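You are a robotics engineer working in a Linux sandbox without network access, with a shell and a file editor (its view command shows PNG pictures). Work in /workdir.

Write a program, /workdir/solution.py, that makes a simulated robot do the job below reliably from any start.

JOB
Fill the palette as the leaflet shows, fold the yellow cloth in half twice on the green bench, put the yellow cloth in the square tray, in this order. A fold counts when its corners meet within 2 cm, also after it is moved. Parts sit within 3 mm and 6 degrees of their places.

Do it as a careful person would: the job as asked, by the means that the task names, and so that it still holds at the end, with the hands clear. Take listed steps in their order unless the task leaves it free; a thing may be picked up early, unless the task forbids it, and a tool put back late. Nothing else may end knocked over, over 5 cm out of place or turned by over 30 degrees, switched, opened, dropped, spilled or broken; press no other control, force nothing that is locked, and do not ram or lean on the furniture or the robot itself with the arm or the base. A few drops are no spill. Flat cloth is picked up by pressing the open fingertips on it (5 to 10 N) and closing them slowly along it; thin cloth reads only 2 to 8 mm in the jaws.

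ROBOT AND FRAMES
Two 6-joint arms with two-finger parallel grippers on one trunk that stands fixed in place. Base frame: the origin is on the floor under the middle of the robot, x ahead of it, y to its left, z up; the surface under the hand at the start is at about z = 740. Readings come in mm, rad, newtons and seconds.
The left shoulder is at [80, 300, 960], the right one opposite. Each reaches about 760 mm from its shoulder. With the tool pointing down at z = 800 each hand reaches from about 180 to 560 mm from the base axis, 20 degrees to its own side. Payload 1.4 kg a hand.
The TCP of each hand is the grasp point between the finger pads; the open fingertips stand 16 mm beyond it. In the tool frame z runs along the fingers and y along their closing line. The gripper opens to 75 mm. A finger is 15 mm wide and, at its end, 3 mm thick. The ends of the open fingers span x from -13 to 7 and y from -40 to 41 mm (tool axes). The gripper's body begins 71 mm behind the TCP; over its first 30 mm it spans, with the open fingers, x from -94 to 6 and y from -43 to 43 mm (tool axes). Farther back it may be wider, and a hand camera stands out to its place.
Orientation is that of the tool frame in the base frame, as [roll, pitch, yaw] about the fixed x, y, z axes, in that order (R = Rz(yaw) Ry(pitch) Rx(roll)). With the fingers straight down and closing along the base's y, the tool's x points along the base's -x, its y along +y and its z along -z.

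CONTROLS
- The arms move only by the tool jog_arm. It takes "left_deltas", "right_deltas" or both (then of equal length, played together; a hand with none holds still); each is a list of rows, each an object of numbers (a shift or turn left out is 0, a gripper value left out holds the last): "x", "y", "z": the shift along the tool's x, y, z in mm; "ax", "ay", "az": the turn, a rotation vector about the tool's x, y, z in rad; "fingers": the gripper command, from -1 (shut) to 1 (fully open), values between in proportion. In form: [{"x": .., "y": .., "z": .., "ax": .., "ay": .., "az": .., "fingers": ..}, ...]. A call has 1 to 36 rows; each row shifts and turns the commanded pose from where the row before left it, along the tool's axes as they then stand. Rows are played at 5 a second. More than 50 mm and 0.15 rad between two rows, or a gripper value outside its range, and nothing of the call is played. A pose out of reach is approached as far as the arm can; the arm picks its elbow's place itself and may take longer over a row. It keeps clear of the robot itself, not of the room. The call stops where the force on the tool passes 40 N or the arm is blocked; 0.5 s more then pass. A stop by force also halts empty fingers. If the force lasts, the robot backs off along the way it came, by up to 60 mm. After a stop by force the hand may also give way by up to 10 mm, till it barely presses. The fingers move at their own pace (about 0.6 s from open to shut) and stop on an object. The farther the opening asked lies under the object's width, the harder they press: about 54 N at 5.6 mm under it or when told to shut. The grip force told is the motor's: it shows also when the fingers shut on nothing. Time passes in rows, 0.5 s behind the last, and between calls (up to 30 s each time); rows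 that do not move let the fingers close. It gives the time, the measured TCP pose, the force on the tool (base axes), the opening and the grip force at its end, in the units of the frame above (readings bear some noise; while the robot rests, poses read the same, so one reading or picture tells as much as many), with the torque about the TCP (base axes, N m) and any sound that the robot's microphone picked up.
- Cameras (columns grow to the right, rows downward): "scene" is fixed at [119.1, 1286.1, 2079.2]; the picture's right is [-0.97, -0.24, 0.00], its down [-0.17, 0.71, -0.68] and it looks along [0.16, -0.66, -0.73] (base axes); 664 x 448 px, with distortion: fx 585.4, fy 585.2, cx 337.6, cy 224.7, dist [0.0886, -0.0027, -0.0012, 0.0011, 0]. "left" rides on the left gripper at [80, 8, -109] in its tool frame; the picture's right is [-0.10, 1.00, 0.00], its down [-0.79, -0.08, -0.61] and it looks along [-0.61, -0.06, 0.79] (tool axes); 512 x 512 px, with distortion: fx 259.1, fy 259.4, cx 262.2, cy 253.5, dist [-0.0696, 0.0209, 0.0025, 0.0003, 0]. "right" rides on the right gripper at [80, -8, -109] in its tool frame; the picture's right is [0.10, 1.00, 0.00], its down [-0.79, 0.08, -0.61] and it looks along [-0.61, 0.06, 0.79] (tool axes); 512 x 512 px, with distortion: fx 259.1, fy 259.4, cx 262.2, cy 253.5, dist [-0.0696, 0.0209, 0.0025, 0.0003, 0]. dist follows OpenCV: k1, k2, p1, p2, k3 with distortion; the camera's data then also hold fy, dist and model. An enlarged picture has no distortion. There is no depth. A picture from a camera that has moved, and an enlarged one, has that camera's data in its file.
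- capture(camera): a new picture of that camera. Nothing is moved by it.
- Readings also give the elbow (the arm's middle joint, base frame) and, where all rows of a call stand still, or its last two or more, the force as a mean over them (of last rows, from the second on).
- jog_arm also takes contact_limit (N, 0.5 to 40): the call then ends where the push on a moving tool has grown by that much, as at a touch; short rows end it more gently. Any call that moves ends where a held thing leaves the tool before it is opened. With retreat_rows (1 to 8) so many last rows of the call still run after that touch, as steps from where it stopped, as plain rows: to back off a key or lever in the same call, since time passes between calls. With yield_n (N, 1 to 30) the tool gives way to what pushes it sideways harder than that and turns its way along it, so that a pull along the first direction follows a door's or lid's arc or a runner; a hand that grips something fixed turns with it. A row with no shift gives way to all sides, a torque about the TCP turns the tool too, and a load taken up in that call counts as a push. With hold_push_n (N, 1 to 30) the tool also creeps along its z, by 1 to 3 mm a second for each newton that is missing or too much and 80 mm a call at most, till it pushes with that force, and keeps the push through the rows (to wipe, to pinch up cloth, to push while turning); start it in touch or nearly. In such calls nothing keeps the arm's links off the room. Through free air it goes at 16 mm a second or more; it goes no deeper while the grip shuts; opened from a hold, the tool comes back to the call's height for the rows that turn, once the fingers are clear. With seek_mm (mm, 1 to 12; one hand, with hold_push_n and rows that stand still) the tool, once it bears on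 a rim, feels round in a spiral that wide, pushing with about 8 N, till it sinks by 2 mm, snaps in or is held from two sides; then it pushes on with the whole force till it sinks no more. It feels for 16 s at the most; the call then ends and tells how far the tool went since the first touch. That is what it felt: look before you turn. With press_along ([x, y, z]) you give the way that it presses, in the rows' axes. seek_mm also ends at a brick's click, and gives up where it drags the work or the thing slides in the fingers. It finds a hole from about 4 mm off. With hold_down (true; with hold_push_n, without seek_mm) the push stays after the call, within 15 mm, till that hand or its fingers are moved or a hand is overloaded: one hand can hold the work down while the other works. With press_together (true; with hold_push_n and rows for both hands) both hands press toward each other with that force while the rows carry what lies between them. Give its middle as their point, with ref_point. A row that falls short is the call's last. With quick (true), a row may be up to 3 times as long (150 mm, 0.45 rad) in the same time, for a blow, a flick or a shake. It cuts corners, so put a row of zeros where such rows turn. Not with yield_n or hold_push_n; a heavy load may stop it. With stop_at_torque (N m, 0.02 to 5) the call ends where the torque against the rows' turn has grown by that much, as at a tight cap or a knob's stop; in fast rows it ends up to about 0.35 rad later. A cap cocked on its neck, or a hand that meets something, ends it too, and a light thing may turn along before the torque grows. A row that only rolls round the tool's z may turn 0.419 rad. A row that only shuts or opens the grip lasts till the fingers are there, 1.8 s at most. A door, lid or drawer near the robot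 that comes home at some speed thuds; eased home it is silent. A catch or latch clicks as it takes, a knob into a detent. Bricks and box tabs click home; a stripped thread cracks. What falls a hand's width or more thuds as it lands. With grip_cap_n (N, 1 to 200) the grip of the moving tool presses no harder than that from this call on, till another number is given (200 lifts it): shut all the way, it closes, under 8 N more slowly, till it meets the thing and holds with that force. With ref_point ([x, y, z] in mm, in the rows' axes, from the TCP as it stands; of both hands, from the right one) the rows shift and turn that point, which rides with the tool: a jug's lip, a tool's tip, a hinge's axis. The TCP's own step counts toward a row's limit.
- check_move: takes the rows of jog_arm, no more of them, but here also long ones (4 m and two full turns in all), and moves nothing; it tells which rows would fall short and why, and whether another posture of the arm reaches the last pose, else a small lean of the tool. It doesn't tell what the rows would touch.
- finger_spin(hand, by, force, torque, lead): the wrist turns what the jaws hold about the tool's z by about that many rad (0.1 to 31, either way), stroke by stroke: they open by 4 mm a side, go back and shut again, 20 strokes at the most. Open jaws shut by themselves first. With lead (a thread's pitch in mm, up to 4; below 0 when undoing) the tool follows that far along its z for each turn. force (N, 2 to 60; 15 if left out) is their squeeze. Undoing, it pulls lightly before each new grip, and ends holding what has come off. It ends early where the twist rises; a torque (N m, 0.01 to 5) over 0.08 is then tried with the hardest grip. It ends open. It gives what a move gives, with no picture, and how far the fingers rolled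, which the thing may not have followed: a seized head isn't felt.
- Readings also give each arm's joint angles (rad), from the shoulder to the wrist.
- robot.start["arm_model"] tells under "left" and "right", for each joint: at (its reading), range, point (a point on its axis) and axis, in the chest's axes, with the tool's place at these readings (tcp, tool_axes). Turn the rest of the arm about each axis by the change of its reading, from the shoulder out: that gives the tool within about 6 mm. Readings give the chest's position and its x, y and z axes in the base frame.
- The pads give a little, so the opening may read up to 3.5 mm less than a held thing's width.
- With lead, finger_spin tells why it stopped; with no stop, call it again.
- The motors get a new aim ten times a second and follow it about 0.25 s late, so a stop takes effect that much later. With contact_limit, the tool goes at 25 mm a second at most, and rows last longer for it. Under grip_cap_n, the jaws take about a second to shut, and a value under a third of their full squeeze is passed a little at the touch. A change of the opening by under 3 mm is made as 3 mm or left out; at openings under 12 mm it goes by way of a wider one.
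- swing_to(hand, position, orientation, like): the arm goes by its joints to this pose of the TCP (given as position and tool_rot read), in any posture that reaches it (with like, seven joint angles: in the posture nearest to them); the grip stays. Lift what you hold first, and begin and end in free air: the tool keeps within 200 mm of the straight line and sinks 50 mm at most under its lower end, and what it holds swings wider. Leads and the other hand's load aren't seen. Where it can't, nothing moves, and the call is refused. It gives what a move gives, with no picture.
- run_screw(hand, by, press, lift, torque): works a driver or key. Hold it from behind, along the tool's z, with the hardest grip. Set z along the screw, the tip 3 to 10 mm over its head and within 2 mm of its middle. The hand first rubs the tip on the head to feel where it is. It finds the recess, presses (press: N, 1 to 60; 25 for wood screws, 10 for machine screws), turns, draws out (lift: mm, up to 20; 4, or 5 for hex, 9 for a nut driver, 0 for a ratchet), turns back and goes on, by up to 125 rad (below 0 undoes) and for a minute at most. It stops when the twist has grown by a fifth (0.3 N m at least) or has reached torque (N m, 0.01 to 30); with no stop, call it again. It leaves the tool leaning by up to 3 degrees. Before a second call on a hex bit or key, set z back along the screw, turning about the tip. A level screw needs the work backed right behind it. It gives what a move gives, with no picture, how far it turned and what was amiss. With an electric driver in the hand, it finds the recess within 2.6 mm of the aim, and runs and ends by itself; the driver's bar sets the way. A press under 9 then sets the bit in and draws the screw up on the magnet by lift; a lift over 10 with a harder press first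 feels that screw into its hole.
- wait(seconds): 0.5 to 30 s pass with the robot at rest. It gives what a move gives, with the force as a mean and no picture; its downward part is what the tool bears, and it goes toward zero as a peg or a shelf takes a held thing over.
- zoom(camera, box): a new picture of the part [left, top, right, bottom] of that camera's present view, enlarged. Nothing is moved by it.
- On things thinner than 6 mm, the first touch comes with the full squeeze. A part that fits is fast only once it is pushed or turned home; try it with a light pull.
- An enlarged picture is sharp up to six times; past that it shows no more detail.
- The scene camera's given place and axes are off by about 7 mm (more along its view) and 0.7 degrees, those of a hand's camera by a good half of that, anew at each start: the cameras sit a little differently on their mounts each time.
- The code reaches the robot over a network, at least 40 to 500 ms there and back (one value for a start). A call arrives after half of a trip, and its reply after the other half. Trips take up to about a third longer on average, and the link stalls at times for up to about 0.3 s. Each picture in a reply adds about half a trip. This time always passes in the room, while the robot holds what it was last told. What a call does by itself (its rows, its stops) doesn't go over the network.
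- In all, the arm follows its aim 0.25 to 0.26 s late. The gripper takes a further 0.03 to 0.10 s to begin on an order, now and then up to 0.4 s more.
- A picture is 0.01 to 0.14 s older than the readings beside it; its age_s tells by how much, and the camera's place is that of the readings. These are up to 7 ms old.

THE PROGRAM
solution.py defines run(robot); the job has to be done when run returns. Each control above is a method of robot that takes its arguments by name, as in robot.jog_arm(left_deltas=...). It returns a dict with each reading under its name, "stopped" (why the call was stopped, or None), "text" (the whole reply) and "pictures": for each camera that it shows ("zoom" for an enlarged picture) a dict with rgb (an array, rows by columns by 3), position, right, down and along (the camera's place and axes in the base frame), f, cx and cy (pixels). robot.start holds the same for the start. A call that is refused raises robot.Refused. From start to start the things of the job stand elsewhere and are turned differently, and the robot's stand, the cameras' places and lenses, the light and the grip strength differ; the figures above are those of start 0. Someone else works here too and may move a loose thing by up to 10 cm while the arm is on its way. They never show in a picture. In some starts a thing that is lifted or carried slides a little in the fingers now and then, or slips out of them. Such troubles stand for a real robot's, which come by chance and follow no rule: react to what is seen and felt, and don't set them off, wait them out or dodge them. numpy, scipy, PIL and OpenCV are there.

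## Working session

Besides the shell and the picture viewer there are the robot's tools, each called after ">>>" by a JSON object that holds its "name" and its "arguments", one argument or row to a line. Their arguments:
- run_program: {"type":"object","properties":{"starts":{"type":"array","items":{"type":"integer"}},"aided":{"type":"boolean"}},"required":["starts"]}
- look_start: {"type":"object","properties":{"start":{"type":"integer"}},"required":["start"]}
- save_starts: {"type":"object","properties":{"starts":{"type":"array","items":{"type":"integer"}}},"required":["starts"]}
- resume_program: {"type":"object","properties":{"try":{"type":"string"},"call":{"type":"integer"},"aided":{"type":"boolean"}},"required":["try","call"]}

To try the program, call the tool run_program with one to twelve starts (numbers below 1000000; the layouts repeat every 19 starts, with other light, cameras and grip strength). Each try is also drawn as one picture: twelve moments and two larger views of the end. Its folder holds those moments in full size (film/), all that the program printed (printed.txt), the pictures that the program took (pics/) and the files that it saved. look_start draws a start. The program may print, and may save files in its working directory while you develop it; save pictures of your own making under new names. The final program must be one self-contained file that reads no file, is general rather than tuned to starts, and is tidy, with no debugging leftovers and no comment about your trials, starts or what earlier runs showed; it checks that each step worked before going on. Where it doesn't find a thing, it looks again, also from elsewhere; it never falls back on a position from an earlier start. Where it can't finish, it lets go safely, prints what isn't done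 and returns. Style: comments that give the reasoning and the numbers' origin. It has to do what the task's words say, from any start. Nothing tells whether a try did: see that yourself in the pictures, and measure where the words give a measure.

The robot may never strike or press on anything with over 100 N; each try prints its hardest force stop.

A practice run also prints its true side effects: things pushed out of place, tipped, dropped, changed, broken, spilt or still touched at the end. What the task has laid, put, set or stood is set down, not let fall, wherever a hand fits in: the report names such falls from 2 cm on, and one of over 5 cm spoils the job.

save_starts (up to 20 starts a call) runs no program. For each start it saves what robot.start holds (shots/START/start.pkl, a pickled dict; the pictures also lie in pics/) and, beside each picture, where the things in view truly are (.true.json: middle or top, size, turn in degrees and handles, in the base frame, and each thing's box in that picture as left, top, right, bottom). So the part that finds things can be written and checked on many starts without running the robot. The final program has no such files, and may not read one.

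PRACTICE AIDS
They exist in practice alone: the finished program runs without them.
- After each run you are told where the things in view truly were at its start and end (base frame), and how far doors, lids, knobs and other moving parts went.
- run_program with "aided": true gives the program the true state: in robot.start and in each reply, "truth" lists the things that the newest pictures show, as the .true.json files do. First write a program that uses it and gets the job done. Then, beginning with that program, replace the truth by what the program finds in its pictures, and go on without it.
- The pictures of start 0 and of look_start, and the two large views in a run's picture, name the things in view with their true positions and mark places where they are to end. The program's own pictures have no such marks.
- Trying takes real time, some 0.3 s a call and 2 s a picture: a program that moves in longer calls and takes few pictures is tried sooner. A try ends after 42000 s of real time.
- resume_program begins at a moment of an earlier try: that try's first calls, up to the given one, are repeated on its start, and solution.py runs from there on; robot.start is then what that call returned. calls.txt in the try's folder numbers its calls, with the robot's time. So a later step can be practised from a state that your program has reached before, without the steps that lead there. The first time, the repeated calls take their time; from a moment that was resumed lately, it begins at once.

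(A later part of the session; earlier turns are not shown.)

```bash
cd /workdir && cat src/90_run.py src/50_tray.py; cat exp/t9.py; cat exp/fake.py; cat head.txt
```

```text
# ------------------------------------------------------------------ the job

FILL, FOLD_TWICE, INTO_TRAY, TIDY_UP = "fill the palette", "fold the cloth twice", "put the cloth in the tray", "put tray and palette back"


def free_hands(rig):
    for arm in rig.arms:
        rig.fingers([arm], max(arm.opening, 30))
        step_aside(rig, arm, 50)


def insist(rig, step, *arguments):
    """Takes a step that looks for itself, up to three times."""
    for _ in range(2):
        try:
            return step(*arguments)
        except Disturbed as error:
            print(f"Looking again: {error}.")
            trouble(error)  #dev
            free_hands(rig)
    return step(*arguments)


def do_job(rig, to_do):
    """Takes the steps in their order, and strikes each off the list once it is seen to be done."""
    filler = Filler(rig, insist(rig, calibrate, rig))
    filler.fill()
    to_do.remove(FILL)

    # Where the palette's end lies in the cloth's place, it is pushed aside for the while.
    home = filler.palette[1, 3]
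    end = apply(filler.palette, PALETTE_CORNERS)[:, 1].min()
    insist(rig, filler.slide_palette, home + max(0, RIGHTMOST + SIDE / 2 + ROOM + 4 - end))
    folder = Folder(rig, filler.palette)
    try:
        insist(rig, folder.plan_room)
        folder.fold_into_tray()
        to_do.remove(INTO_TRAY)
        if folder.gap < 20:
            to_do.remove(FOLD_TWICE)
    finally:
        TAG[0] = 'home'  #dev
        if folder.tray_home is not None:
            insist(rig, folder.move_tray, folder.tray_home, 20, 0.2)
        insist(rig, filler.slide_palette, home)
        to_do.remove(TIDY_UP)

    # The cloth may have brushed a pan out of its well.
    insist(rig, filler.check_palette)
    if len(filler.seated) < len(STEPS):
        to_do.append(FILL)
        filler.fill()
        to_do.remove(FILL)


def run(robot):
    rig, to_do = Rig(robot), [FILL, FOLD_TWICE, INTO_TRAY, TIDY_UP]
    try:
        do_job(rig, to_do)
    except (GiveUp, Disturbed, robot.Refused) as error:
        trouble(error)  #dev
        print(f"Stopped: {error}.")
    print(f"Not done: {', '.join(to_do)}." if to_do else "The job is done.")
    free_hands(rig)


# ------------------------------------------------------------------ the tray

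TRAY_HALF, TRAY_WALL = 110.0, 6.0
TRAY_FLOOR, TRAY_TOP = BENCH + 5, BENCH + 30


def find_tray(views):
    """The tray's pose at the height of its floor, turned by less than 45 degrees."""
    def shape(x, y):
        out = np.maximum(abs(x), abs(y)) - TRAY_HALF
        band, around = (out > -18) & (out < 0), (out >= 0) & (out < 18)
        return band / band.sum() - around / around.sum()

    # Upright walls stand where the pictures show wood both at their foot and at their top.
    grid = Bench.grid
    wood, other = np.zeros((2,) + grid.shape)
    for view in views:
        green, wooden, _ = materials(view)
        wood += view.from_above(wooden, grid, TRAY_TOP)
        other += np.maximum(view.from_above(green, grid, BENCH), view.from_above(green, grid, TRAY_TOP))
    score, T = match_shape(np.clip(wood, 0, 1) * np.clip(1 - other, 0, 1), grid, shape, 185, np.arange(-45, 45, 1.5) * DEG)
    if score < 0.55:
        raise Disturbed("the tray is nowhere to be seen")
    return shifted(T, UP * TRAY_FLOOR)


def slide_tray(rig, bench, tray, goal):
    """Takes the tray by its right wall, and slides it along the bench to another pose: sideways first, then in or out."""
    arm = rig.right
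    wall = at_height(apply(tray, [0, TRAY_WALL / 2 - TRAY_HALF, 0]), TRAY_TOP - 14)
    moves = [T @ inverse(tray) for T in (shifted(goal, [tray[0, 3] - goal[0, 3], 0, 0]), goal)]
    ways = [(cost, T) for cost, T in stances(bench, arm, wall, heading(tray[:3, 1]))
            if all(bench.allows(arm, move @ T, BENCH + 25, 0.04) for move in moves)]
    if not ways:
        raise Disturbed("the hand can't get at the tray")
    T = min(ways, key=lambda way: way[0])[1]
    rig.move(arm, above(arm), above(arm, BENCH + 90, T), shifted(T, UP * 30), opening=26)
    rig.settle({arm: shifted(T, UP * 30)}, 2, 2)
    rig.move(arm, T, step=10)
    rig.fingers([arm], 0)
    held = 2 < arm.width < 10
    if held:
        rig.move(arm, *[move @ T for move in moves], step=15)
        rig.settle({arm: moves[-1] @ T}, 4, 2)
    rig.fingers([arm], 22)
    rig.move(arm, shifted(arm.pose, UP * 30), above(arm), step=25)
    if not held:
        raise Disturbed("the jaws didn't close on the tray")
"kinematic dry run of main(): t9.py START"
import sys,os,re; sys.path.insert(0,'/workdir/exp'); from fake import *
for n in map(int,sys.argv[1:]):
    os.makedirs(f'/tmp/f/099_start{n}',exist_ok=True); os.chdir(f'/tmp/f/099_start{n}'); os.system('rm -f *')
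    G={}; exec(compile(open('/workdir/solution.py').read(),'solution.py','exec'),G); globals().update({k:v for k,v in G.items() if k not in('G','n')})
    fk=Fake(n,G); rig,pal=setup(fk); fk.rig=rig; LIMIT[:]=[900,100,1e5]
    L=pickle.load(open(f'/workdir/runs/053_start{n}/log.pkl','rb'))
    def mk(l):
        a=getattr(rig,l['cam']); r,w=a.read,a.width; a.read=l['read']; a.width=l['width']; v=View(l['pic'],a); a.read,a.width=r,w; return v
    B=Bench([mk(l) for l in L[:6]],pal); G['survey']=lambda *a:B; st=G['slide_tray']
    def st2(r,b,t,g): o=fk.shut; fk.shut=6; st(r,b,t,g); fk.shut=o; G['find_tray']=lambda v:g; fk.poly=apply(g@inverse(t),fk.poly) if norm(fk.poly.mean(0)-t[:3,3])<50 else fk.poly
    G['slide_tray']=st2; G['outermost']=lambda v,p,*a:p; G['stacked_corners']=lambda v,c,o:np.array([c,c])
    def true(C): TRUTH['yellow cloth']=dict(TRUTH['yellow cloth'],own_corners=np.array(C).tolist())
    sq=lambda m,hx,hy,a=0:np.array([m+rot_z(a)@[x*hx,y*hy,0] for x,y in ((-1,-1),(1,-1),(1,1),(-1,1))])
    def after(name,g):
        f=getattr(Folder,name)
        def h(F,*a): r=f(F,*a); g(F); return r
        setattr(Folder,name,h)
    def flat(F): fk.poly=sq(F.place,154,154); true(fk.poly); fk.shut=2.2
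    def half(F): fk.poly=sq(at_height([F.hem+67,F.place[1]-5],740),78,154); true(fk.poly[[3,3,0,0]]); fk.shut=4; IDX[:]=[0,1,2,3]
    def quarter(F): fk.poly=sq(at_height([F.hem+67,F.place[1]+67],740),78,82); fk.shut=4.5; true(fk.poly[[3,3,3,3]])
    def intray(F): fk.poly=sq(F.tray[:3,3]-[0,8,0],78,78); true(fk.poly[[3,3,3,3]])
    after('plan_room',flat); after('open_up',flat); tt=Folder.top_hold
    def tt2(F,*a): fk.shut=2.2; return tt(F,*a)
    Folder.top_hold=tt2
    after('fold_once',half); after('fold_again',quarter); after('put_in_tray',intray)
    gaps={}; W=set()
    def watch():
        g=-(sum(extents(a,a.true_of(fk.T[a.name])) for a in rig.arms)).min(); gaps[TAG[0]]=min(gaps.get(TAG[0],999),round(g))
        if g<10 and TAG[0]=='open': W.add((tuple((x.name,x.lineno) for x in traceback.extract_stack() if x.filename=='solution.py')[2:5],int(g//20*20)))
    fk.watch=watch
    if os.environ.get('BAD'):
        q=[int(x) for x in os.environ['BAD'].split(',')]; G['stacked_corners']=lambda v,c,o:np.array([c,c+[(q.pop(0) if q else 0),0,0]])
    try: main(rig,pal)
    except BaseException as e: print('EXC',repr(e),[(x.name,x.lineno) for x in traceback.extract_tb(e.__traceback__)][1:])
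    print(n,round(fk.t),gaps,' '.join(STORY).replace('\n',';')[:600]); sys.stdout.flush(); os.system(r'grep -h "TROUB\|   gap\|^room" notes.txt | cut -c1-200')
    print(sorted(W))
"kinematic stand-in for the robot, with a drawn flat cloth; catches crashes and reach problems offline"
import sys,os,pickle,numpy as np,cv2
from scipy.spatial.transform import Rotation
class Refused(Exception): pass
class Fake:
    Refused=Refused
    def __init__(s,n,G):
        s.G=G; s.start=pickle.load(open(f'/workdir/shots/{n}/start.pkl','rb')); s.t=0; s.T={}; s.w={}; s.mount={}; s.poly=None; s.shut=2.0; s.rig=None
        for a in ('left','right'):
            s.T[a]=G['pose'](s.start[a+'_position'],Rotation.from_euler('xyz',s.start[a+'_tool_rot']).as_matrix()); s.w[a]=75.
            s.mount[a]=G['inverse'](s.T[a])@G['camera_pose'](s.start['pictures'][a])
    def reply(s):
        r=dict(time=s.t,stopped=None,text='',pictures={})
        for a in s.T:
            r[a+'_position']=s.T[a][:3,3].round(1).tolist(); r[a+'_tool_rot']=Rotation.from_matrix(s.T[a][:3,:3]).as_euler('xyz').tolist(); r[a+'_gripper_width']=s.w[a]; r[a+'_ft_force']=[0,0,0]
        return r
    def wait(s,seconds): s.t+=seconds; return s.reply()
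    def jog_arm(s,left_deltas=None,right_deltas=None,**k):
        G=s.G
        if left_deltas and right_deltas: assert len(left_deltas)==len(right_deltas)
        for i in range(len(left_deltas or right_deltas)):
            if i and getattr(s,'watch',None): s.watch()
            for a,r in [(a,rows[i]) for a,rows in (('left',left_deltas),('right',right_deltas)) if rows]:
                p=[r.get(c,0) for c in 'xyz']; v=[r.get('a'+c,0) for c in 'xyz']; q=3 if k.get('quick') else 1; assert np.linalg.norm(p)<=50*q and np.linalg.norm(v)<=.15*q
                s.T[a]=s.T[a]@G['pose'](p,G['rot'](v))
                if 'fingers' in r: s.w[a]=max(s.shut,(r['fingers']+1)/2*75)
        s.t+=0.2*len(left_deltas or right_deltas)+.9; return s.reply()
    def capture(s,camera):
        G=s.G; p=dict(s.start['pictures'][camera]); 
        if camera!='scene':
            C=s.T[camera]@s.mount[camera]; p.update(position=C[:3,3],right=C[:3,0],down=C[:3,1],along=C[:3,2])
            arm=getattr(s.rig,camera); img=np.zeros((512,512,3),'u1'); img[:]=np.array([130,150,125])/arm.white_balance
            if s.poly is not None:
                P=np.vstack([np.linspace(a,b,30) for a,b in zip(s.poly,np.roll(s.poly,-1,0))]); loc=G['apply'](G['inverse'](arm.true_of(s.T[camera])@arm.mount),P)
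                cv2.fillPoly(img,[arm.lens.pixels(loc).clip(-3000,3000).round().astype('i4')],[int(x) for x in (np.array([220,180,40])/arm.white_balance).clip(0,255)])
            p['rgb']=img
        s.t+=.3; return dict(pictures={camera:p},stopped=None,text='')
    def zoom(s,camera,box):
        p=s.capture(camera)['pictures'][camera]; return dict(pictures={'zoom':p},stopped=None,text='')
"""Fills the palette as the leaflet shows, folds the yellow cloth in half twice and puts it in the square tray.

1. Both hands and their cameras are calibrated on the palette, for the readings are some degrees off.
2. The left hand puts the pans into their wells in the leaflet's order, and looks at each one there.
3. The tray is slid aside. Both hands spread the cloth, and fold it toward the robot and then to the left.
   Each fold is measured in close pictures; one whose corners don't meet is undone and made again.
4. The folded cloth is drawn into the tray and measured once more; tray and palette go back to their places.
"""
```

```bash
cd /workdir && cat src/30_calib.py
```

```text
# ------------------------------------------------------------------ the palette, and the calibration on it

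# The palette's frame lies in the middle of its top, with x toward the mixing dishes. Its
# measures were taken from enlarged pictures; a well has 0.8 mm of play on each side of a pan.
PALETTE_HALF, PALETTE_TOP = (100.0, 60.0), BENCH + 16
WELL_HALF, WELL_DEPTH = (13.8, 19.8), 8.0
WELLS = np.array([[x, y, 0.0] for y in (32, -32) for x in (-77, -43, -9, 25)])
PAN = np.array([26.0, 38.0, 18.0])
CORNERS = np.array([[-1, -1], [1, -1], [1, 1], [-1, 1]], float)
PALETTE_CORNERS = np.column_stack([CORNERS * PALETTE_HALF, np.zeros(4)])


def box_points(size):
    """Corners of a box whose frame lies in the middle of its top."""
    return np.array([[*(corner * size[:2] / 2), z] for corner in CORNERS for z in (0, -size[2])])


def match_shape(image, grid, shape, reach, yaws):
    """Where a turned template fits a map best: its score and pose. shape(x, y) gives its weights."""
    span = np.arange(-np.ceil(reach / grid.cell), np.ceil(reach / grid.cell) + 1) * grid.cell
    X, Y = np.meshgrid(span, span)
    best = (-np.inf, None)
    for yaw in yaws:
        weights = shape(X * np.cos(yaw) + Y * np.sin(yaw), Y * np.cos(yaw) - X * np.sin(yaw)).astype(np.float32)
        score = cv2.filter2D(image.astype(np.float32), -1, weights, borderType=cv2.BORDER_CONSTANT)
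        row, column = np.unravel_index(score.argmax(), score.shape)
        if score[row, column] > best[0]:
            best = (score[row, column], pose(at_height(grid.place([column, row]), 0), rot_z(yaw)))
    return best


def within(x, y, half, middle=(0, 0)):
    return (abs(x - middle[0]) < half[0]) & (abs(y - middle[1]) < half[1])


def fit_palette(view, guess, filled=(), hidden=None, rough=False):
    """The palette's pose in the camera's frame from its edges, or None; `filled` wells hold a pan.

    A `rough` fit also finds the camera's tilt and height; otherwise these are trusted.
    """
    T = inverse(view.pose) @ guess
    scale = view.focal[0] / norm(T[:3, 3])  # pixels a mm
    # Blue tells the china best from both the green bench and the dark wells.
    image, usable = blur(view.colour[..., 2], 0.7), view.clear_of_hand()
    if hidden is not None:
        usable &= ~hidden
    for index in filled:
        usable &= ~view.silhouette(apply(T, box_points(PAN * [1, 1, 0.55]) + WELLS[index] + UP * 10), 2 * scale)
    outline, outward = rectangle_edges((0, 0), PALETTE_HALF, 0, 5)
    parts = [(outline, -outward)] + [rectangle_edges(well, WELL_HALF, 0, 3) for i, well in enumerate(WELLS) if i not in filled]
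    points, normals = (np.vstack(part) for part in zip(*parts))
    last = max(2.5, 1.2 * scale)
    prior = [8, 8, 8, 3 * DEG, 3 * DEG, 8 * DEG] if rough else [4, 4, 1.5, 0.2 * DEG, 0.2 * DEG, 3 * DEG]
    T, found = fit_edges(view, image, T, points, normals, np.geomspace((10 if rough else 5) * scale + 1, last, 5), 12, usable, prior)
    pixels = view.pixels(apply(T, points))
    open_points = view.inside(pixels) & (sample(usable, pixels) > 0.99)
    return T if found.sum() >= max(25, 0.75 * open_points.sum()) else None


def search_palette(view, filled=(), near=None):
    """The palette's pose in the camera's frame, or None; searched anywhere or `near` a pose."""
    def shape(x, y):
        body = within(x, y, PALETTE_HALF)
        wells = [within(x, y, WELL_HALF, well) for well in WELLS]
        china = body & ~np.any(wells, axis=0)
        dark = np.any([within(x, y, np.add(PALETTE_HALF, 10)) & ~body] + [w for i, w in enumerate(wells) if i not in filled], axis=0)
        return china / china.sum() - dark / dark.sum()

    if near is None:
        grid, yaws = Grid((100, -300), (800, 800), 3.0), np.arange(0, 360, 4) * DEG
    else:
        grid, yaws = Grid(near[:2, 3] - 250, near[:2, 3] + 250, 3.0), heading(near[:3, 0]) + np.arange(-42, 43, 3) * DEG
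    # In blue the china is about twice as bright as the bench and the wells, whatever the light.
    blue, clear = blur(view.colour[..., 2], 0.8), view.clear_of_hand()
    contrast = np.log(np.clip(blue / np.median(blue[clear]), 0.7, 2.5)) * clear
    score, guess = match_shape(view.from_above(contrast, grid, PALETTE_TOP), grid, shape, 132, yaws)
    return fit_palette(view, shifted(guess, UP * PALETTE_TOP), filled, rough=True) if score > 0.15 else None


def fingertips(views):
    """Rays (camera frame, at depth 1) to the open fingertips, with the side they are on.

    In the median of pictures from many poses the dark fingers stand before an even ground.
    """
    view, rays, fine = views[0], [], 4
    bright = np.median([each.colour.max(2) for each in views], axis=0).astype(np.float32)
    for side in (-1, 1):
        tip = apply(inverse(view.arm.given_mount), TIP + [0, side * (JAW / 2 + 1), 0])
        half = 22  # pixels; the camera may sit up to 10 mm off
        left, top = view.pixels(tip).round().astype(int) - half
        window = cv2.resize(bright[top:top + 3 * half, left:left + 2 * half], None, fx=fine, fy=fine, interpolation=cv2.INTER_CUBIC)
        dark, light = np.percentile(window[-half * fine:], 15), np.percentile(window[:half * fine], 30)
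        labels, _ = ndimage.label(window < (dark + light) / 2)
        rows, columns = np.nonzero(labels == np.bincount(labels[-1], minlength=2)[1:].argmax() + 1)
        if light > 1.3 * dark and rows.size and rows.min() > 0:
            end = np.array([columns[rows <= rows.min() + fine].mean() + 0.5, rows.min()]) / fine - 0.5
            rays.append((side, view.local_rays(end + [left, top])))
    return rays


TIP = np.array([5.5, 0, 16.0])  # the corner of a fingertip that ends its outline in the hand's camera


def hand_is_clear(arm, T, floor, margin=0.08, opening=JAW):
    """Whether the arm reaches T with all of the hand above `floor` and clear of the robot's chest plate."""
    hand = hand_points(opening)
    x, _, z = apply(T, hand).T
    # The plate reaches to x = 130. Below z = 850 the robot keeps its hands, as it reads them, beyond x = 159.
    if z.min() < floor or np.any((z < 1100) & (x < 140)) or arm.slack(T) < margin:
        return False
    return not np.any((z < 862) & (apply(arm.read_of(T), hand)[:, 0] < 162))


def camera_on(arm, R, target, distance, ray=(0.0, -0.42)):
    """The TCP pose, turned as R, whose camera has `target` at that distance along a ray (x, y at depth 1)."""
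    return pose(target - R @ apply(arm.mount, unit([*ray, 1]) * distance), R)


def calibration_poses(arm, palette, count):
    """Poses that see all the palette and, together, tell most about the arm's errors."""
    rng = np.random.default_rng(0)
    errors, candidates = arm.errors, []
    toward_palette = heading(palette[:3, 3] - arm.base)
    for _ in range(25000):  # the right hand gets only one in a thousand of these views of a palette far to the left
        R = hand_down(toward_palette + rng.uniform(-1.7, 1.7), rng.uniform(0, 0.9), rng.uniform(-np.pi, np.pi))
        T = camera_on(arm, R, palette[:3, 3], rng.uniform(220, 430), (rng.uniform(-0.5, 0.5), rng.uniform(-0.6, -0.35)))
        if not hand_is_clear(arm, T, BENCH + 100, 0.15):
            continue
        seen = apply(inverse(T @ arm.mount) @ palette, PALETTE_CORNERS)
        rays = seen[:, :2] / seen[:, 2:]
        steep = unit(apply(T, arm.mount[:3, 3]) - palette[:3, 3])[2] > 0.58
        if steep and np.abs(rays).max() < 0.92 and rays[:, 1].max() < -0.16 and apply(T, hand_points(JAW))[:, 0].max() < palette[0, 3] + 300:
            read = arm.forward(arm.motors_for(T))
            seen_as = inverse(arm.true_of(read) @ arm.mount) @ palette
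            slopes = []
            for change in np.diag(ERROR_SPREAD) * 0.01:
                arm.set_errors(errors + change)
                slopes.append(sighting_miss(arm, read, palette, seen_as) / 0.01)
            arm.set_errors(errors)
            slopes += [sighting_miss(arm, read, moved_palette(palette, change), seen_as) / 0.01
                       for change in np.diag(PALETTE_SPREAD) * 0.01]
            candidates.append((T, np.array(slopes) @ np.array(slopes).T))
            if len(candidates) == 120:
                break
    known, chosen = np.eye(len(ERROR_SPREAD) + len(PALETTE_SPREAD)), []
    for _ in range(min(count, len(candidates))):
        T, gain = candidates.pop(int(np.argmax([np.linalg.slogdet(known + gain)[1] for _, gain in candidates])))
        known += gain
        chosen.append(T)
    # Steep views come first: they are the ones that can be read while the camera's tilt is still unknown.
    return sorted(chosen, key=lambda T: unit(palette[:3, 3] - apply(T, arm.mount[:3, 3]))[2])


PALETTE_SPREAD = np.array([30.0, 30.0, 1.0, 10 * DEG])


def moved_palette(palette, change):
    return pose(palette[:3, 3] + change[:3], rot_z(change[3]) @ palette[:3, :3])


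def sighting_miss(arm, read, palette, seen_as):
    """How badly the model explains a sighting, in units of the joints' play (0.7 mm, 0.25 degrees)."""
    expected = inverse(arm.true_of(read) @ arm.mount) @ palette
    return np.r_[(expected[:3, 3] - seen_as[:3, 3]) / 0.7, rot_vector(expected[:3, :3].T @ seen_as[:3, :3]) / (0.25 * DEG)]


def lying_flat(T, z):
    return pose(at_height(T[:3, 3], z), rot_z(heading(T[:3, 0])))


def adjust(arms, sightings, tips):
    """Fits the arms' errors and the palette's pose to all sightings (view, palette in its frame)."""
    first = lying_flat(sightings[0][0].pose @ sightings[0][1], PALETTE_TOP)
    size = len(ERROR_SPREAD)

    def misses(x):
        palette = moved_palette(first, x[-4:] * PALETTE_SPREAD)
        parts = []
        for index, arm in enumerate(arms):
            arm.set_errors(USUAL_ERRORS + x[index * size:(index + 1) * size] * ERROR_SPREAD)
            for side, ray in tips.get(arm, []):
                tip = apply(inverse(arm.mount), TIP + [0, side * (JAW / 2 + 1), 0])
                parts.append((tip - ray * tip[2])[:2] / 0.25)
        parts += [sighting_miss(view.arm, view.read, palette, seen_as) for view, seen_as in sightings]
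        # Large misses count less, so that one wrong sighting can't bend the fit.
        data = np.concatenate(parts)
        return np.r_[data / (1 + (data / 3) ** 2) ** 0.25, x]

    x = least_squares(misses, np.zeros(size * len(arms) + 4), method="lm", xtol=1e-4, ftol=1e-5).x
    misses(x)
    return moved_palette(first, x[-4:] * PALETTE_SPREAD)


def parked(arm):
    """A pose out to the arm's own side, where it is in no picture's and no move's way."""
    return pose([230, arm.side * 520, 1000], hand_down(arm.side * 0.6))


def first_sighting(rig):
    """Looks down on the bench from one place after another, till the palette shows."""
    for place in ([310, 330, 1000], [380, 200, 990], [380, 460, 990], [240, 330, 1020], [330, 60, 960]):
        rig.move(rig.left, pose(place, hand_down(0)))
        view = rig.look(rig.left)
        seen_as = search_palette(view)
        if seen_as is not None:
            return view, seen_as
    raise GiveUp("the palette is nowhere to be seen")


def balance_white(arm, sightings):
    """Takes a camera's colour cast out, with the china between the rows of wells as the known white."""
    spine = np.array([[x, 0, 0] for x in range(-90, 40, 5)], float)
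    colours = np.vstack([np.column_stack([sample(view.rgb[..., c], view.pixels(apply(seen_as, spine))) for c in range(3)])
                         for view, seen_as in sightings if view.arm is arm])
    colours = colours[colours.max(1) <= max(245, np.percentile(colours.max(1), 20))]
    arm.white_balance = np.median(colours[:, 1:2] / colours, axis=0).astype(np.float32)


def calibrate(rig):
    """Learns the true poses of both hands and their cameras from pictures of the palette; gives its pose."""
    for _ in range(3):
        rig.move(rig.right, parked(rig.right))
        sightings, views, tips = [first_sighting(rig)], [], {}
        palette = adjust(rig.arms, sightings, tips)
        for arm in rig.arms:
            for T in calibration_poses(arm, palette, 7):
                rig.play({arm: [T]})
                views.append(rig.look(arm))
                seen_as = search_palette(views[-1], near=palette)
                if seen_as is not None:
                    sightings.append((views[-1], seen_as))
                    palette = adjust(rig.arms, sightings, tips)
            tips[arm] = fingertips([view for view in views if view.arm is arm])
            rig.move(arm, parked(arm))
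        # The early pictures were read with the errors unknown; now they are read again.
        sightings = [(view, fit_palette(view, palette, rough=True)) for view in views]
        sightings = [(view, seen_as) for view, seen_as in sightings if seen_as is not None]
        if min(sum(view.arm is arm for view, _ in sightings) for arm in rig.arms) >= 5:
            palette = adjust(rig.arms, sightings, tips)
            # Misses of twice the joints' play mean that the palette was moved meanwhile.
            if np.std([sighting_miss(view.arm, view.read, palette, seen_as) for view, seen_as in sightings]) < 2:
                for arm in rig.arms:
                    balance_white(arm, sightings)
                return palette
    raise GiveUp("the pictures of the palette don't agree")
```

```bash
cd /workdir && cat src/45_fill.py
```

```text
# ------------------------------------------------------------------ filling the palette

GRIP_DEPTH = 8.0    # of the fingertips under a pan's top; a seated pan stands 10 mm proud
CARRY = BENCH + 58  # with the fingertips this high, a held pan just clears the others
SLOPE = 0.14        # of a pan as it enters its well: its low corner lies 3.6 mm or more under the others
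ROLL = 1.1          # turned this far, a pan topples onto its next face (from 0.97 rad on)


def finger_points(opening):
    """Points on the last 26 mm of both fingers, in tool axes (see FINGER)."""
    return np.array([[x, side * (opening / 2 + y), 16 - back] for side in (-1, 1) for back in (0, 8, 16, 26)
                     for x in np.linspace(-4 - 0.8 * back, 6, 4) for y in (0, 2.5 + 0.15 * back)])


def nearest_twin(T, to):
    """Of the poses in which a pan looks the same, or its bare shell does, the nearest to another."""
    twins = [T @ pose(MIDDLE, turn) @ pose(-MIDDLE) for turn in (np.eye(3), rot_z(np.pi), rot_x(np.pi), rot_y(np.pi))]
    return max(twins, key=lambda twin: np.trace(twin[:3, :3].T @ to[:3, :3]))


def sits(T, seat_pose):
    """Whether a pan is in its place: the job allows 3 mm and 6 degrees."""
    miss = inverse(seat_pose) @ nearest_twin(T, seat_pose)
    return T[2, 2] > 0 and norm(miss[:3, 3]) < 3 and norm(rot_vector(miss[:3, :3])) < 5 * DEG


class Filler:
    """Brings the pans into their wells with the left hand."""

    def __init__(self, rig, palette):
        self.rig, self.arm, self.palette = rig, rig.left, palette
        self.bench, self.seated, self.loose = None, [], []
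        self.held = None    # the held pan's pose in the tool's frame
        self.origin = None  # where it was taken from
        self.uncovered = 0  # how often the cloth was moved

    # ---- planning

    def gap(self, T, opening, own):
        """How far the fingers are from the other pans and the cloth at a pose; 0 where the hand can't go."""
        fingers = apply(T, finger_points(opening))
        local = apply(inverse(self.palette), fingers)
        floor = np.where(within(local[:, 0], local[:, 1], PALETTE_HALF), PALETTE_TOP - 2.5, BENCH + 1.5)
        if np.any(fingers[:, 2] < floor) or not self.bench.allows(self.arm, T, opening=opening):
            return 0.0
        others = [pan for pan in self.loose if pan is not own] + [Pan(seat(self.palette, colour)) for colour in self.seated]
        to_cloth = self.bench.grid.sample(self.bench.to_cloth, fingers[fingers[:, 2] < BENCH + 25]).min(initial=20)
        return min([to_cloth] + [pan.gap(fingers) for pan in others if norm(pan.middle - T[:3, 3]) < 90])

    def grips(self, pan, for_well):
        """Ways to pinch a pan by two opposite faces: (cost, the tool's pose in the pan's frame, the axis pinched)."""
        for lean in np.arange(-0.35, 0.36, 0.05) if for_well else np.arange(-1.1, 1.11, 0.05):
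            # A leant fingertip reaches deeper with one of its corners, which lie 5 mm off its middle.
            depth = GRIP_DEPTH - 5 * abs(np.sin(lean)) * for_well if pan.upright else min(PAN[pan.standing] / 2, 13)
            tips = pan.middle + pan.up * (PAN[pan.standing] / 2 - depth)
            for axis in {0, 1, 2} - {pan.standing}:
                for across in (pan.pose[:3, axis], -pan.pose[:3, axis]):
                    T = on_tips(tips, np.column_stack([np.cross(pan.up, across), across, -pan.up]) @ rot_y(lean))
                    gap = self.gap(T, PAN[axis] + 10, pan)
                    if gap > 1 and self.arm.slack(shifted(T, pan.up * 30)) > 0.03:
                        yield abs(lean) + self.strain(T, gap), inverse(pan.pose) @ T, axis

    def strain(self, T, gap):
        return 0.1 * max(0, 6 - gap) + 2 * max(0, 0.2 - self.arm.slack(T))

    def best_move(self, pan, goals, for_well):
        """The cheapest (grip, axis, goal) that takes a pan to one of goals(axis), or None."""
        moves = []
        for cost, grip, axis in self.grips(pan, for_well):
            for extra, goal in goals(axis):
                gap = min(self.gap(goal @ grip, PAN[axis] + more, pan) for more in (0, 5))
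                if gap > 1.5 and self.arm.slack(shifted(goal @ grip, UP * 25)) > 0.03:
                    moves.append((cost + extra + self.strain(goal @ grip, gap), grip, axis, goal))
        return min(moves, key=lambda move: move[0])[1:] if moves else None

    def free_spot(self, pan):
        """A bare place on the bench where the arm can take a pan from all sides."""
        points = self.bench.grid.points(BENCH)
        room = depth_inside(self.bench.bare, self.bench.grid.cell)
        for other in self.loose:
            if other is not pan:
                room = np.minimum(room, norm(points - other.middle) - 20)
        score = np.minimum(room, 70) - 0.3 * np.abs(norm(points[..., :2] - self.arm.base[:2]) - 350) - 0.02 * norm(points - pan.middle)
        score[(points[..., 0] < 270) | (points[..., 1] < 120)] = -np.inf
        return points[np.unravel_index(score.argmax(), score.shape)]

    def resting_goals(self, pan, axis, spot):
        """Poses to set a pan down at a spot: as it lies, or, better, rolled toward having its paint up."""
        across = pan.pose[:3, axis]
        levelled = np.column_stack([across, np.cross(pan.up, across), pan.up]).T @ pan.pose[:3, :3]
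        # Let go on one of its edges, a pan that is rolled by half a radian still drops back flat.
        turns = [(3.0 * (not pan.upright) + 2 * abs(roll), rot_x(roll) @ levelled) for roll in (0, 0.25, -0.25, 0.5, -0.5)]
        if not pan.upright and axis != 2:
            turns += [(0.0, rot_x(roll) @ levelled) for roll in (ROLL, -ROLL) if (rot_x(roll) @ levelled)[2, 2] > levelled[2, 2] + 0.4]
        # With the jaws closing toward the shoulder, the wrist is free to lean far to either side.
        for cost, R in turns:
            for yaw in heading(spot - self.arm.base) + np.array([0, np.pi]):
                T = pose(spot, rot_z(yaw) @ R) @ pose(-MIDDLE)
                yield cost, shifted(T, UP * (BENCH + 0.5 - apply(T, box_points(PAN))[:, 2].min()))

    # ---- looking

    def sight(self, expected, painted=True, span=75):
        """The pose of a pan that lies about as expected, or None."""
        view = self.rig.look(self.arm, expected[:3, 3], span)
        T = follow_paint(view, expected) if painted else None
        if T is None:
            middle = apply(expected, MIDDLE)
            others = [pan for pan in self.loose if norm(pan.middle - middle) > 14]
            pans = pans_in(view, expected[:3, 3], 14) or [white_shell(view, middle, others) if expected[2, 2] < 0.75 else None]
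            T = pans[0].pose if pans[0] else None
        return None if T is None else nearest_twin(T, expected)

    def sight_seat(self, colour, pan):
        """Where a picture from close above shows a colour's seat, with a pan hiding part of the palette."""
        filled = [WELL_COLOURS.index(each) for each in self.seated]
        view = self.rig.look(self.arm, seat(self.palette, colour)[:3, 3] + 30 * self.arm.pose[:3, 0], 210)
        hidden = view.silhouette(apply(inverse(view.pose) @ pan, box_points(PAN)), 6)
        # Seen with the hand turned another way, the palette may seem to lie a few mm off.
        for offset in ([0, 0, 0], [4, 0, 0], [-4, 0, 0], [0, 4, 0], [0, -4, 0]):
            seen = fit_palette(view, self.palette @ pose(offset), filled, hidden)
            if seen is not None:
                self.palette = lying_flat(view.pose @ seen, PALETTE_TOP)
                return seat(view.pose @ seen, colour)
        raise Disturbed("the palette isn't where it was")

    def check_palette(self):
        """Finds the palette anew and notes which pans sit in it; gives those that lie on it otherwise."""
        rig, arm = self.rig, self.arm
        filled = [WELL_COLOURS.index(each) for each in self.seated]
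        for distance, turn in ((260, 0.0), (340, 0.7), (400, -0.7)):
            hover(rig, self.bench, arm, self.palette[:3, 3], distance, turn)
            view = rig.look(arm)
            seen = search_palette(view, filled, self.palette)
            if seen is not None:
                break
        else:
            raise Disturbed("the palette is nowhere to be seen")
        self.palette = lying_flat(view.pose @ seen, PALETTE_TOP)
        hover(rig, self.bench, arm, apply(self.palette, WELLS.mean(0)), 250, 0.0)
        view = rig.look(arm)
        seen = fit_palette(view, self.palette, filled)
        palette, pans = self.palette if seen is None else view.pose @ seen, []
        for x in (-60, 8, 70):
            for y in (28, -28):
                view = rig.look(arm, apply(palette, [x, y, 5]), 120)
                pans += [pan for pan in pans_in(view) if all(norm(pan.middle - other.middle) > 15 for other in pans)]
        homes = {colour: pan for colour in STEPS for pan in pans if pan.hue == hue_of(colour) and sits(pan.pose, seat(palette, colour))}
        self.seated = [colour for colour in STEPS if colour in homes]
        # An empty well looks like black paint that is nearer to the camera, behind which lies the well's middle.
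        empty = lambda pan: pan.hue == "black" and norm(apply(palette, WELLS) - view.on_plane(view.project(pan.pose[:3, 3]), PALETTE_TOP)).min() < 6
        return [pan for pan in pans if pan not in homes.values() and not empty(pan)
                and within(*apply(inverse(palette), pan.middle)[:2], PALETTE_HALF)]

    def take_stock(self, on_palette):
        """Finds all loose pans; where some are missing, it looks from other sides and under the cloth."""
        for turn in (0.0, 0.9, -0.9):
            self.bench = survey(self.rig, self.palette)
            count = len(STEPS) - len(self.seated)
            self.loose = on_palette + loose_pans(self.rig, self.bench, count - len(on_palette), turn)
            note('stock', len(self.loose), self.rig.robot.time, self.rig.robot.calls, *['\n   ' + s for s in pan_errs(self.loose)])  #dev
            if len(self.loose) >= count:
                return
            if turn > 0 or (turn == 0 and not self.uncovered):
                self.uncover()

    def uncover(self):
        """Moves the cloth; from the second time on it is lifted, since a dragged cloth may take a pan along."""
        self.uncovered += 1
        draw_cloth_aside(self.rig, self.bench, 20 if self.uncovered == 1 else 170)

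    # ---- moving

    def travel(self, T, **options):
        self.rig.move(self.arm, above(self.arm, CARRY), above(self.arm, CARRY, T), T, **options)

    def pick(self, pan, grip, width):
        rig, arm, T = self.rig, self.arm, pan.pose
        self.travel(shifted(T @ grip, pan.up * 24), opening=width + (10 if pan.upright else 24))
        for _ in range(3):
            T = self.sight(T, pan.hue is not None)
            if T is None:
                raise Disturbed("a pan isn't where it was")
            # The picture tells the pan's place and heading better than its slope.
            T = pose(T[:3, 3], rot(pan.up * (rot_vector(T[:3, :3] @ pan.pose[:3, :3].T) @ pan.up)) @ pan.pose[:3, :3])
            if norm((T @ grip)[:3, 3] + pan.up * 24 - arm.pose[:3, 3]) < 7:
                break
            rig.move(arm, shifted(T @ grip, pan.up * 24))
        rig.move(arm, shifted(T @ grip, pan.up * 14), opening=width + 10)
        rig.settle({arm: shifted(T @ grip, pan.up * 14)}, 1.2, 2)
        rig.move(arm, T @ grip, step=7)
        rig.settle({arm: T @ grip}, 1.0, 2)
        held = inverse(arm.pose) @ T
        rig.fingers([arm], 0)
        if abs(arm.width - width + 1.5) > 3.5:  # the pads give by about 1.5 mm
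            raise Disturbed("the jaws didn't close on a pan")
        self.held, self.origin = held, T
        self.loose.remove(pan)
        rig.move(arm, shifted(arm.pose, pan.up * 12), step=12)

    def set_down(self, goal):
        rig, arm = self.rig, self.arm
        self.travel(shifted(goal, UP * 8) @ inverse(self.held))
        rig.move(arm, goal @ inverse(self.held), step=4)
        self.let_go(14)

    def let_go(self, more):
        self.held = None
        self.rig.fingers([self.arm], min(JAW, self.arm.width + 1.5 + more))
        self.rig.move(self.arm, above(self.arm, tips_of(self.arm.pose)[2] + 26, self.arm.pose), step=13)

    def insert(self, colour, goal):
        """The joints' friction leaves 1 mm of error, more than a well's play. So the pan goes in corner
        first, 2.5 mm clear of the walls, slides against them and is set straight there."""
        rig, arm = self.rig, self.arm

        def tool(corner, slope, outward, height):
            pivot = at_height(corner * PAN[:2] / 2, -PAN[2])
            turn = rot(slope * np.array([-corner[1], corner[0], 0]))
            return goal @ pose(pivot + at_height(corner * outward, height), turn) @ pose(-pivot) @ inverse(self.held)

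        for attempt in range(4):
            self.travel(shifted(goal, UP * (WELL_DEPTH + 13)) @ inverse(self.held))
            T = self.sight(arm.pose @ self.held, span=60)
            if T is None:
                raise Disturbed("the pan doesn't show in the fingers")
            self.held, goal = inverse(arm.pose) @ T, nearest_twin(self.sight_seat(colour, T), goal)
            leant = {tuple(corner): tool(corner, SLOPE, 2, 0) for corner in CORNERS}
            corners = [corner for corner, T in leant.items() if hand_is_clear(arm, T, BENCH, 0.0, arm.width)] or leant
            corner = np.array(sorted(corners, key=lambda corner: -arm.slack(leant[corner]))[attempt % len(corners)])
            start = tool(corner, SLOPE, -2.5, WELL_DEPTH + 3)
            rig.move(arm, start, step=10)
            rig.settle({arm: start}, 0.9, 2)
            stages = [(SLOPE, -2.5, WELL_DEPTH - 4), (SLOPE, 2, WELL_DEPTH - 4.5), (SLOPE / 2, 2, WELL_DEPTH - 5.5), (0, 1.5, 0), (0, 0, -2.5)]
            rig.play({arm: [tool(corner, *stage) for stage in stages]}, step=2.5, loaded=True)
            # Fingertips that hold the pan low meet the palette first; the pan then drops the rest.
            short = (arm.pose @ self.held)[2, 3] - goal[2, 3]
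            tips = apply(arm.pose, finger_points(arm.width))[:, 2].min() - (goal[2, 3] - PAN[2] + WELL_DEPTH)
            note('  down', corner, 'held', self.held[:3, 3], apply(inverse(goal), (arm.pose @ self.held)[:3, 3]), round(tips, 1), arm.force)  #dev
            if short < 4 or (tips < 1.5 and short < 6):
                break
        else:
            raise Disturbed("a pan doesn't go into its well")
        self.let_go(5)
        T = self.sight(goal)
        if T is None or not sits(T, self.sight_seat(colour, T)):
            raise Disturbed("a pan doesn't sit in its well")
        self.seated.append(colour)
        print(f"The {colour} pan sits in its well.")

    def recover(self):
        """Frees the hand: a pan that is still in it goes back to where it was."""
        if self.held is not None and self.arm.width > 12:
            try:
                self.set_down(self.origin)
            except Disturbed:
                pass
        self.let_go(10)

    def slide_palette(self, y):
        """Pushes the palette lengthwise, with the flat sides of both fingers, till its middle is seen near a y."""
        rig, arm = self.rig, self.arm
        for _ in range(3):
            by = (y - self.palette[1, 3]) / self.palette[1, 0]
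            if abs(by) < 9:
                return
            along = self.palette[:3, 0] * np.sign(by)
            T = eased(arm, on_tips(at_height(self.palette[:3, 3] - along * (PALETTE_HALF[0] + 5), BENCH + 7), hand_down(heading(-along))))
            self.travel(shifted(T, UP * 25 - along * 12), opening=JAW)
            rig.move(arm, shifted(T, -along * 12), step=6)
            for _ in range(4):  # under this load the soft wrist stays behind by up to 30 mm
                rest = abs(by) - (tips_of(arm.pose) - tips_of(T)) @ along
                if rest < 4 or rig.play({arm: [shifted(arm.goal, along * rest)]}, step=6, loaded=True):
                    break
            rig.move(arm, shifted(arm.pose, -along * 18), shifted(arm.pose, UP * 50 - along * 18), step=12)
            self.check_palette()
            note('palette', round(y), self.palette[:3, 3], 'true', TRUTH['china palette']['centre'], TRUTH['china palette']['yaw'], len(self.seated))  #dev

    # ---- the steps

    def shift(self, pan):
        """Sets a pan down where it is easy to reach, and turns its paint up if it can."""
        spot = self.free_spot(pan)
        if pan.upright and norm(pan.middle - spot) < 25:
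            raise Disturbed("the hand can't get at a well")
        move = self.best_move(pan, lambda axis: self.resting_goals(pan, axis, spot), False)
        if move is None:
            if self.bench.grid.sample(self.bench.to_cloth, pan.middle[None])[0] < 45:
                self.uncover()
            raise Disturbed("the hand can't get at a pan")
        grip, axis, goal = move
        note('shift', pan.hue, pan.middle, 'to', spot, 'axis', axis, 'up', round(pan.pose[2, 2], 2), round(goal[2, 2], 2), 'lean', round(np.arccos(-(pan.pose @ grip)[2, 2] * .99999) / DEG), round(np.arccos(-(goal @ grip)[2, 2] * .99999) / DEG), 'call', self.rig.robot.calls)  #dev
        self.pick(pan, grip, PAN[axis])
        self.set_down(goal)
        self.loose += pans_at(self.rig, self.bench, spot + UP * 20, self.loose)

    def advance(self):
        """Puts the next pan into its well, or does what has to be done for that."""
        colour = next(colour for colour in STEPS if colour not in self.seated)
        pans = sorted((pan for pan in self.loose if pan.hue == hue_of(colour)), key=lambda pan: -pan.shade)
        # Orange is about 1.1 times as bright as the rim beside it, brown 0.65 times.
        if colour == "orange" and len(pans) == 1 and pans[0].shade < 0.85 and "brown" not in self.seated:
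            pans = []
        pans = pans or [pan for pan in self.loose if pan.hue is None]
        if not pans:
            raise Disturbed(f"the {colour} pan is missing")
        pan, goal = pans[0], seat(self.palette, colour)
        # Between the rows of wells the fingers have 26 mm, between neighbours in a row only 8.
        seats = lambda axis: [(0.3 * (axis == 0), goal @ pose(R=rot_z(turn))) for turn in (0, np.pi)]
        move = self.best_move(pan, seats, True) if pan.upright else None
        if move is None:
            return self.shift(pan)
        grip, axis, goal = move
        TAG[0] = colour; note('place', colour, pan.middle, 'axis', axis, 'lean', round(np.arccos(-grip[2, 2] * .99999) / DEG), 't', self.rig.robot.time, 'call', self.rig.robot.calls)  #dev
        self.pick(pan, grip, PAN[axis])
        self.insert(colour, goal)

    def fill(self):
        for attempt in range(11):
            try:
                if attempt:
                    self.recover()
                TAG[0] = 'stock'  #dev
                self.take_stock(self.check_palette() if self.bench else [])
                for _ in range(2 * len(STEPS)):
                    if len(self.seated) < len(STEPS):
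                        self.advance()
                TAG[0] = 'check'  #dev
                self.check_palette()
                if len(self.seated) == len(STEPS):
                    return
                note('TROUBLE check', self.seated)  #dev
            except Disturbed as error:
                print(f"Looking again: {error}.")
                note('TROUBLE', error, self.rig.robot.calls, len(LOG))  #dev
        raise GiveUp("not all pans come to sit in their wells")
```

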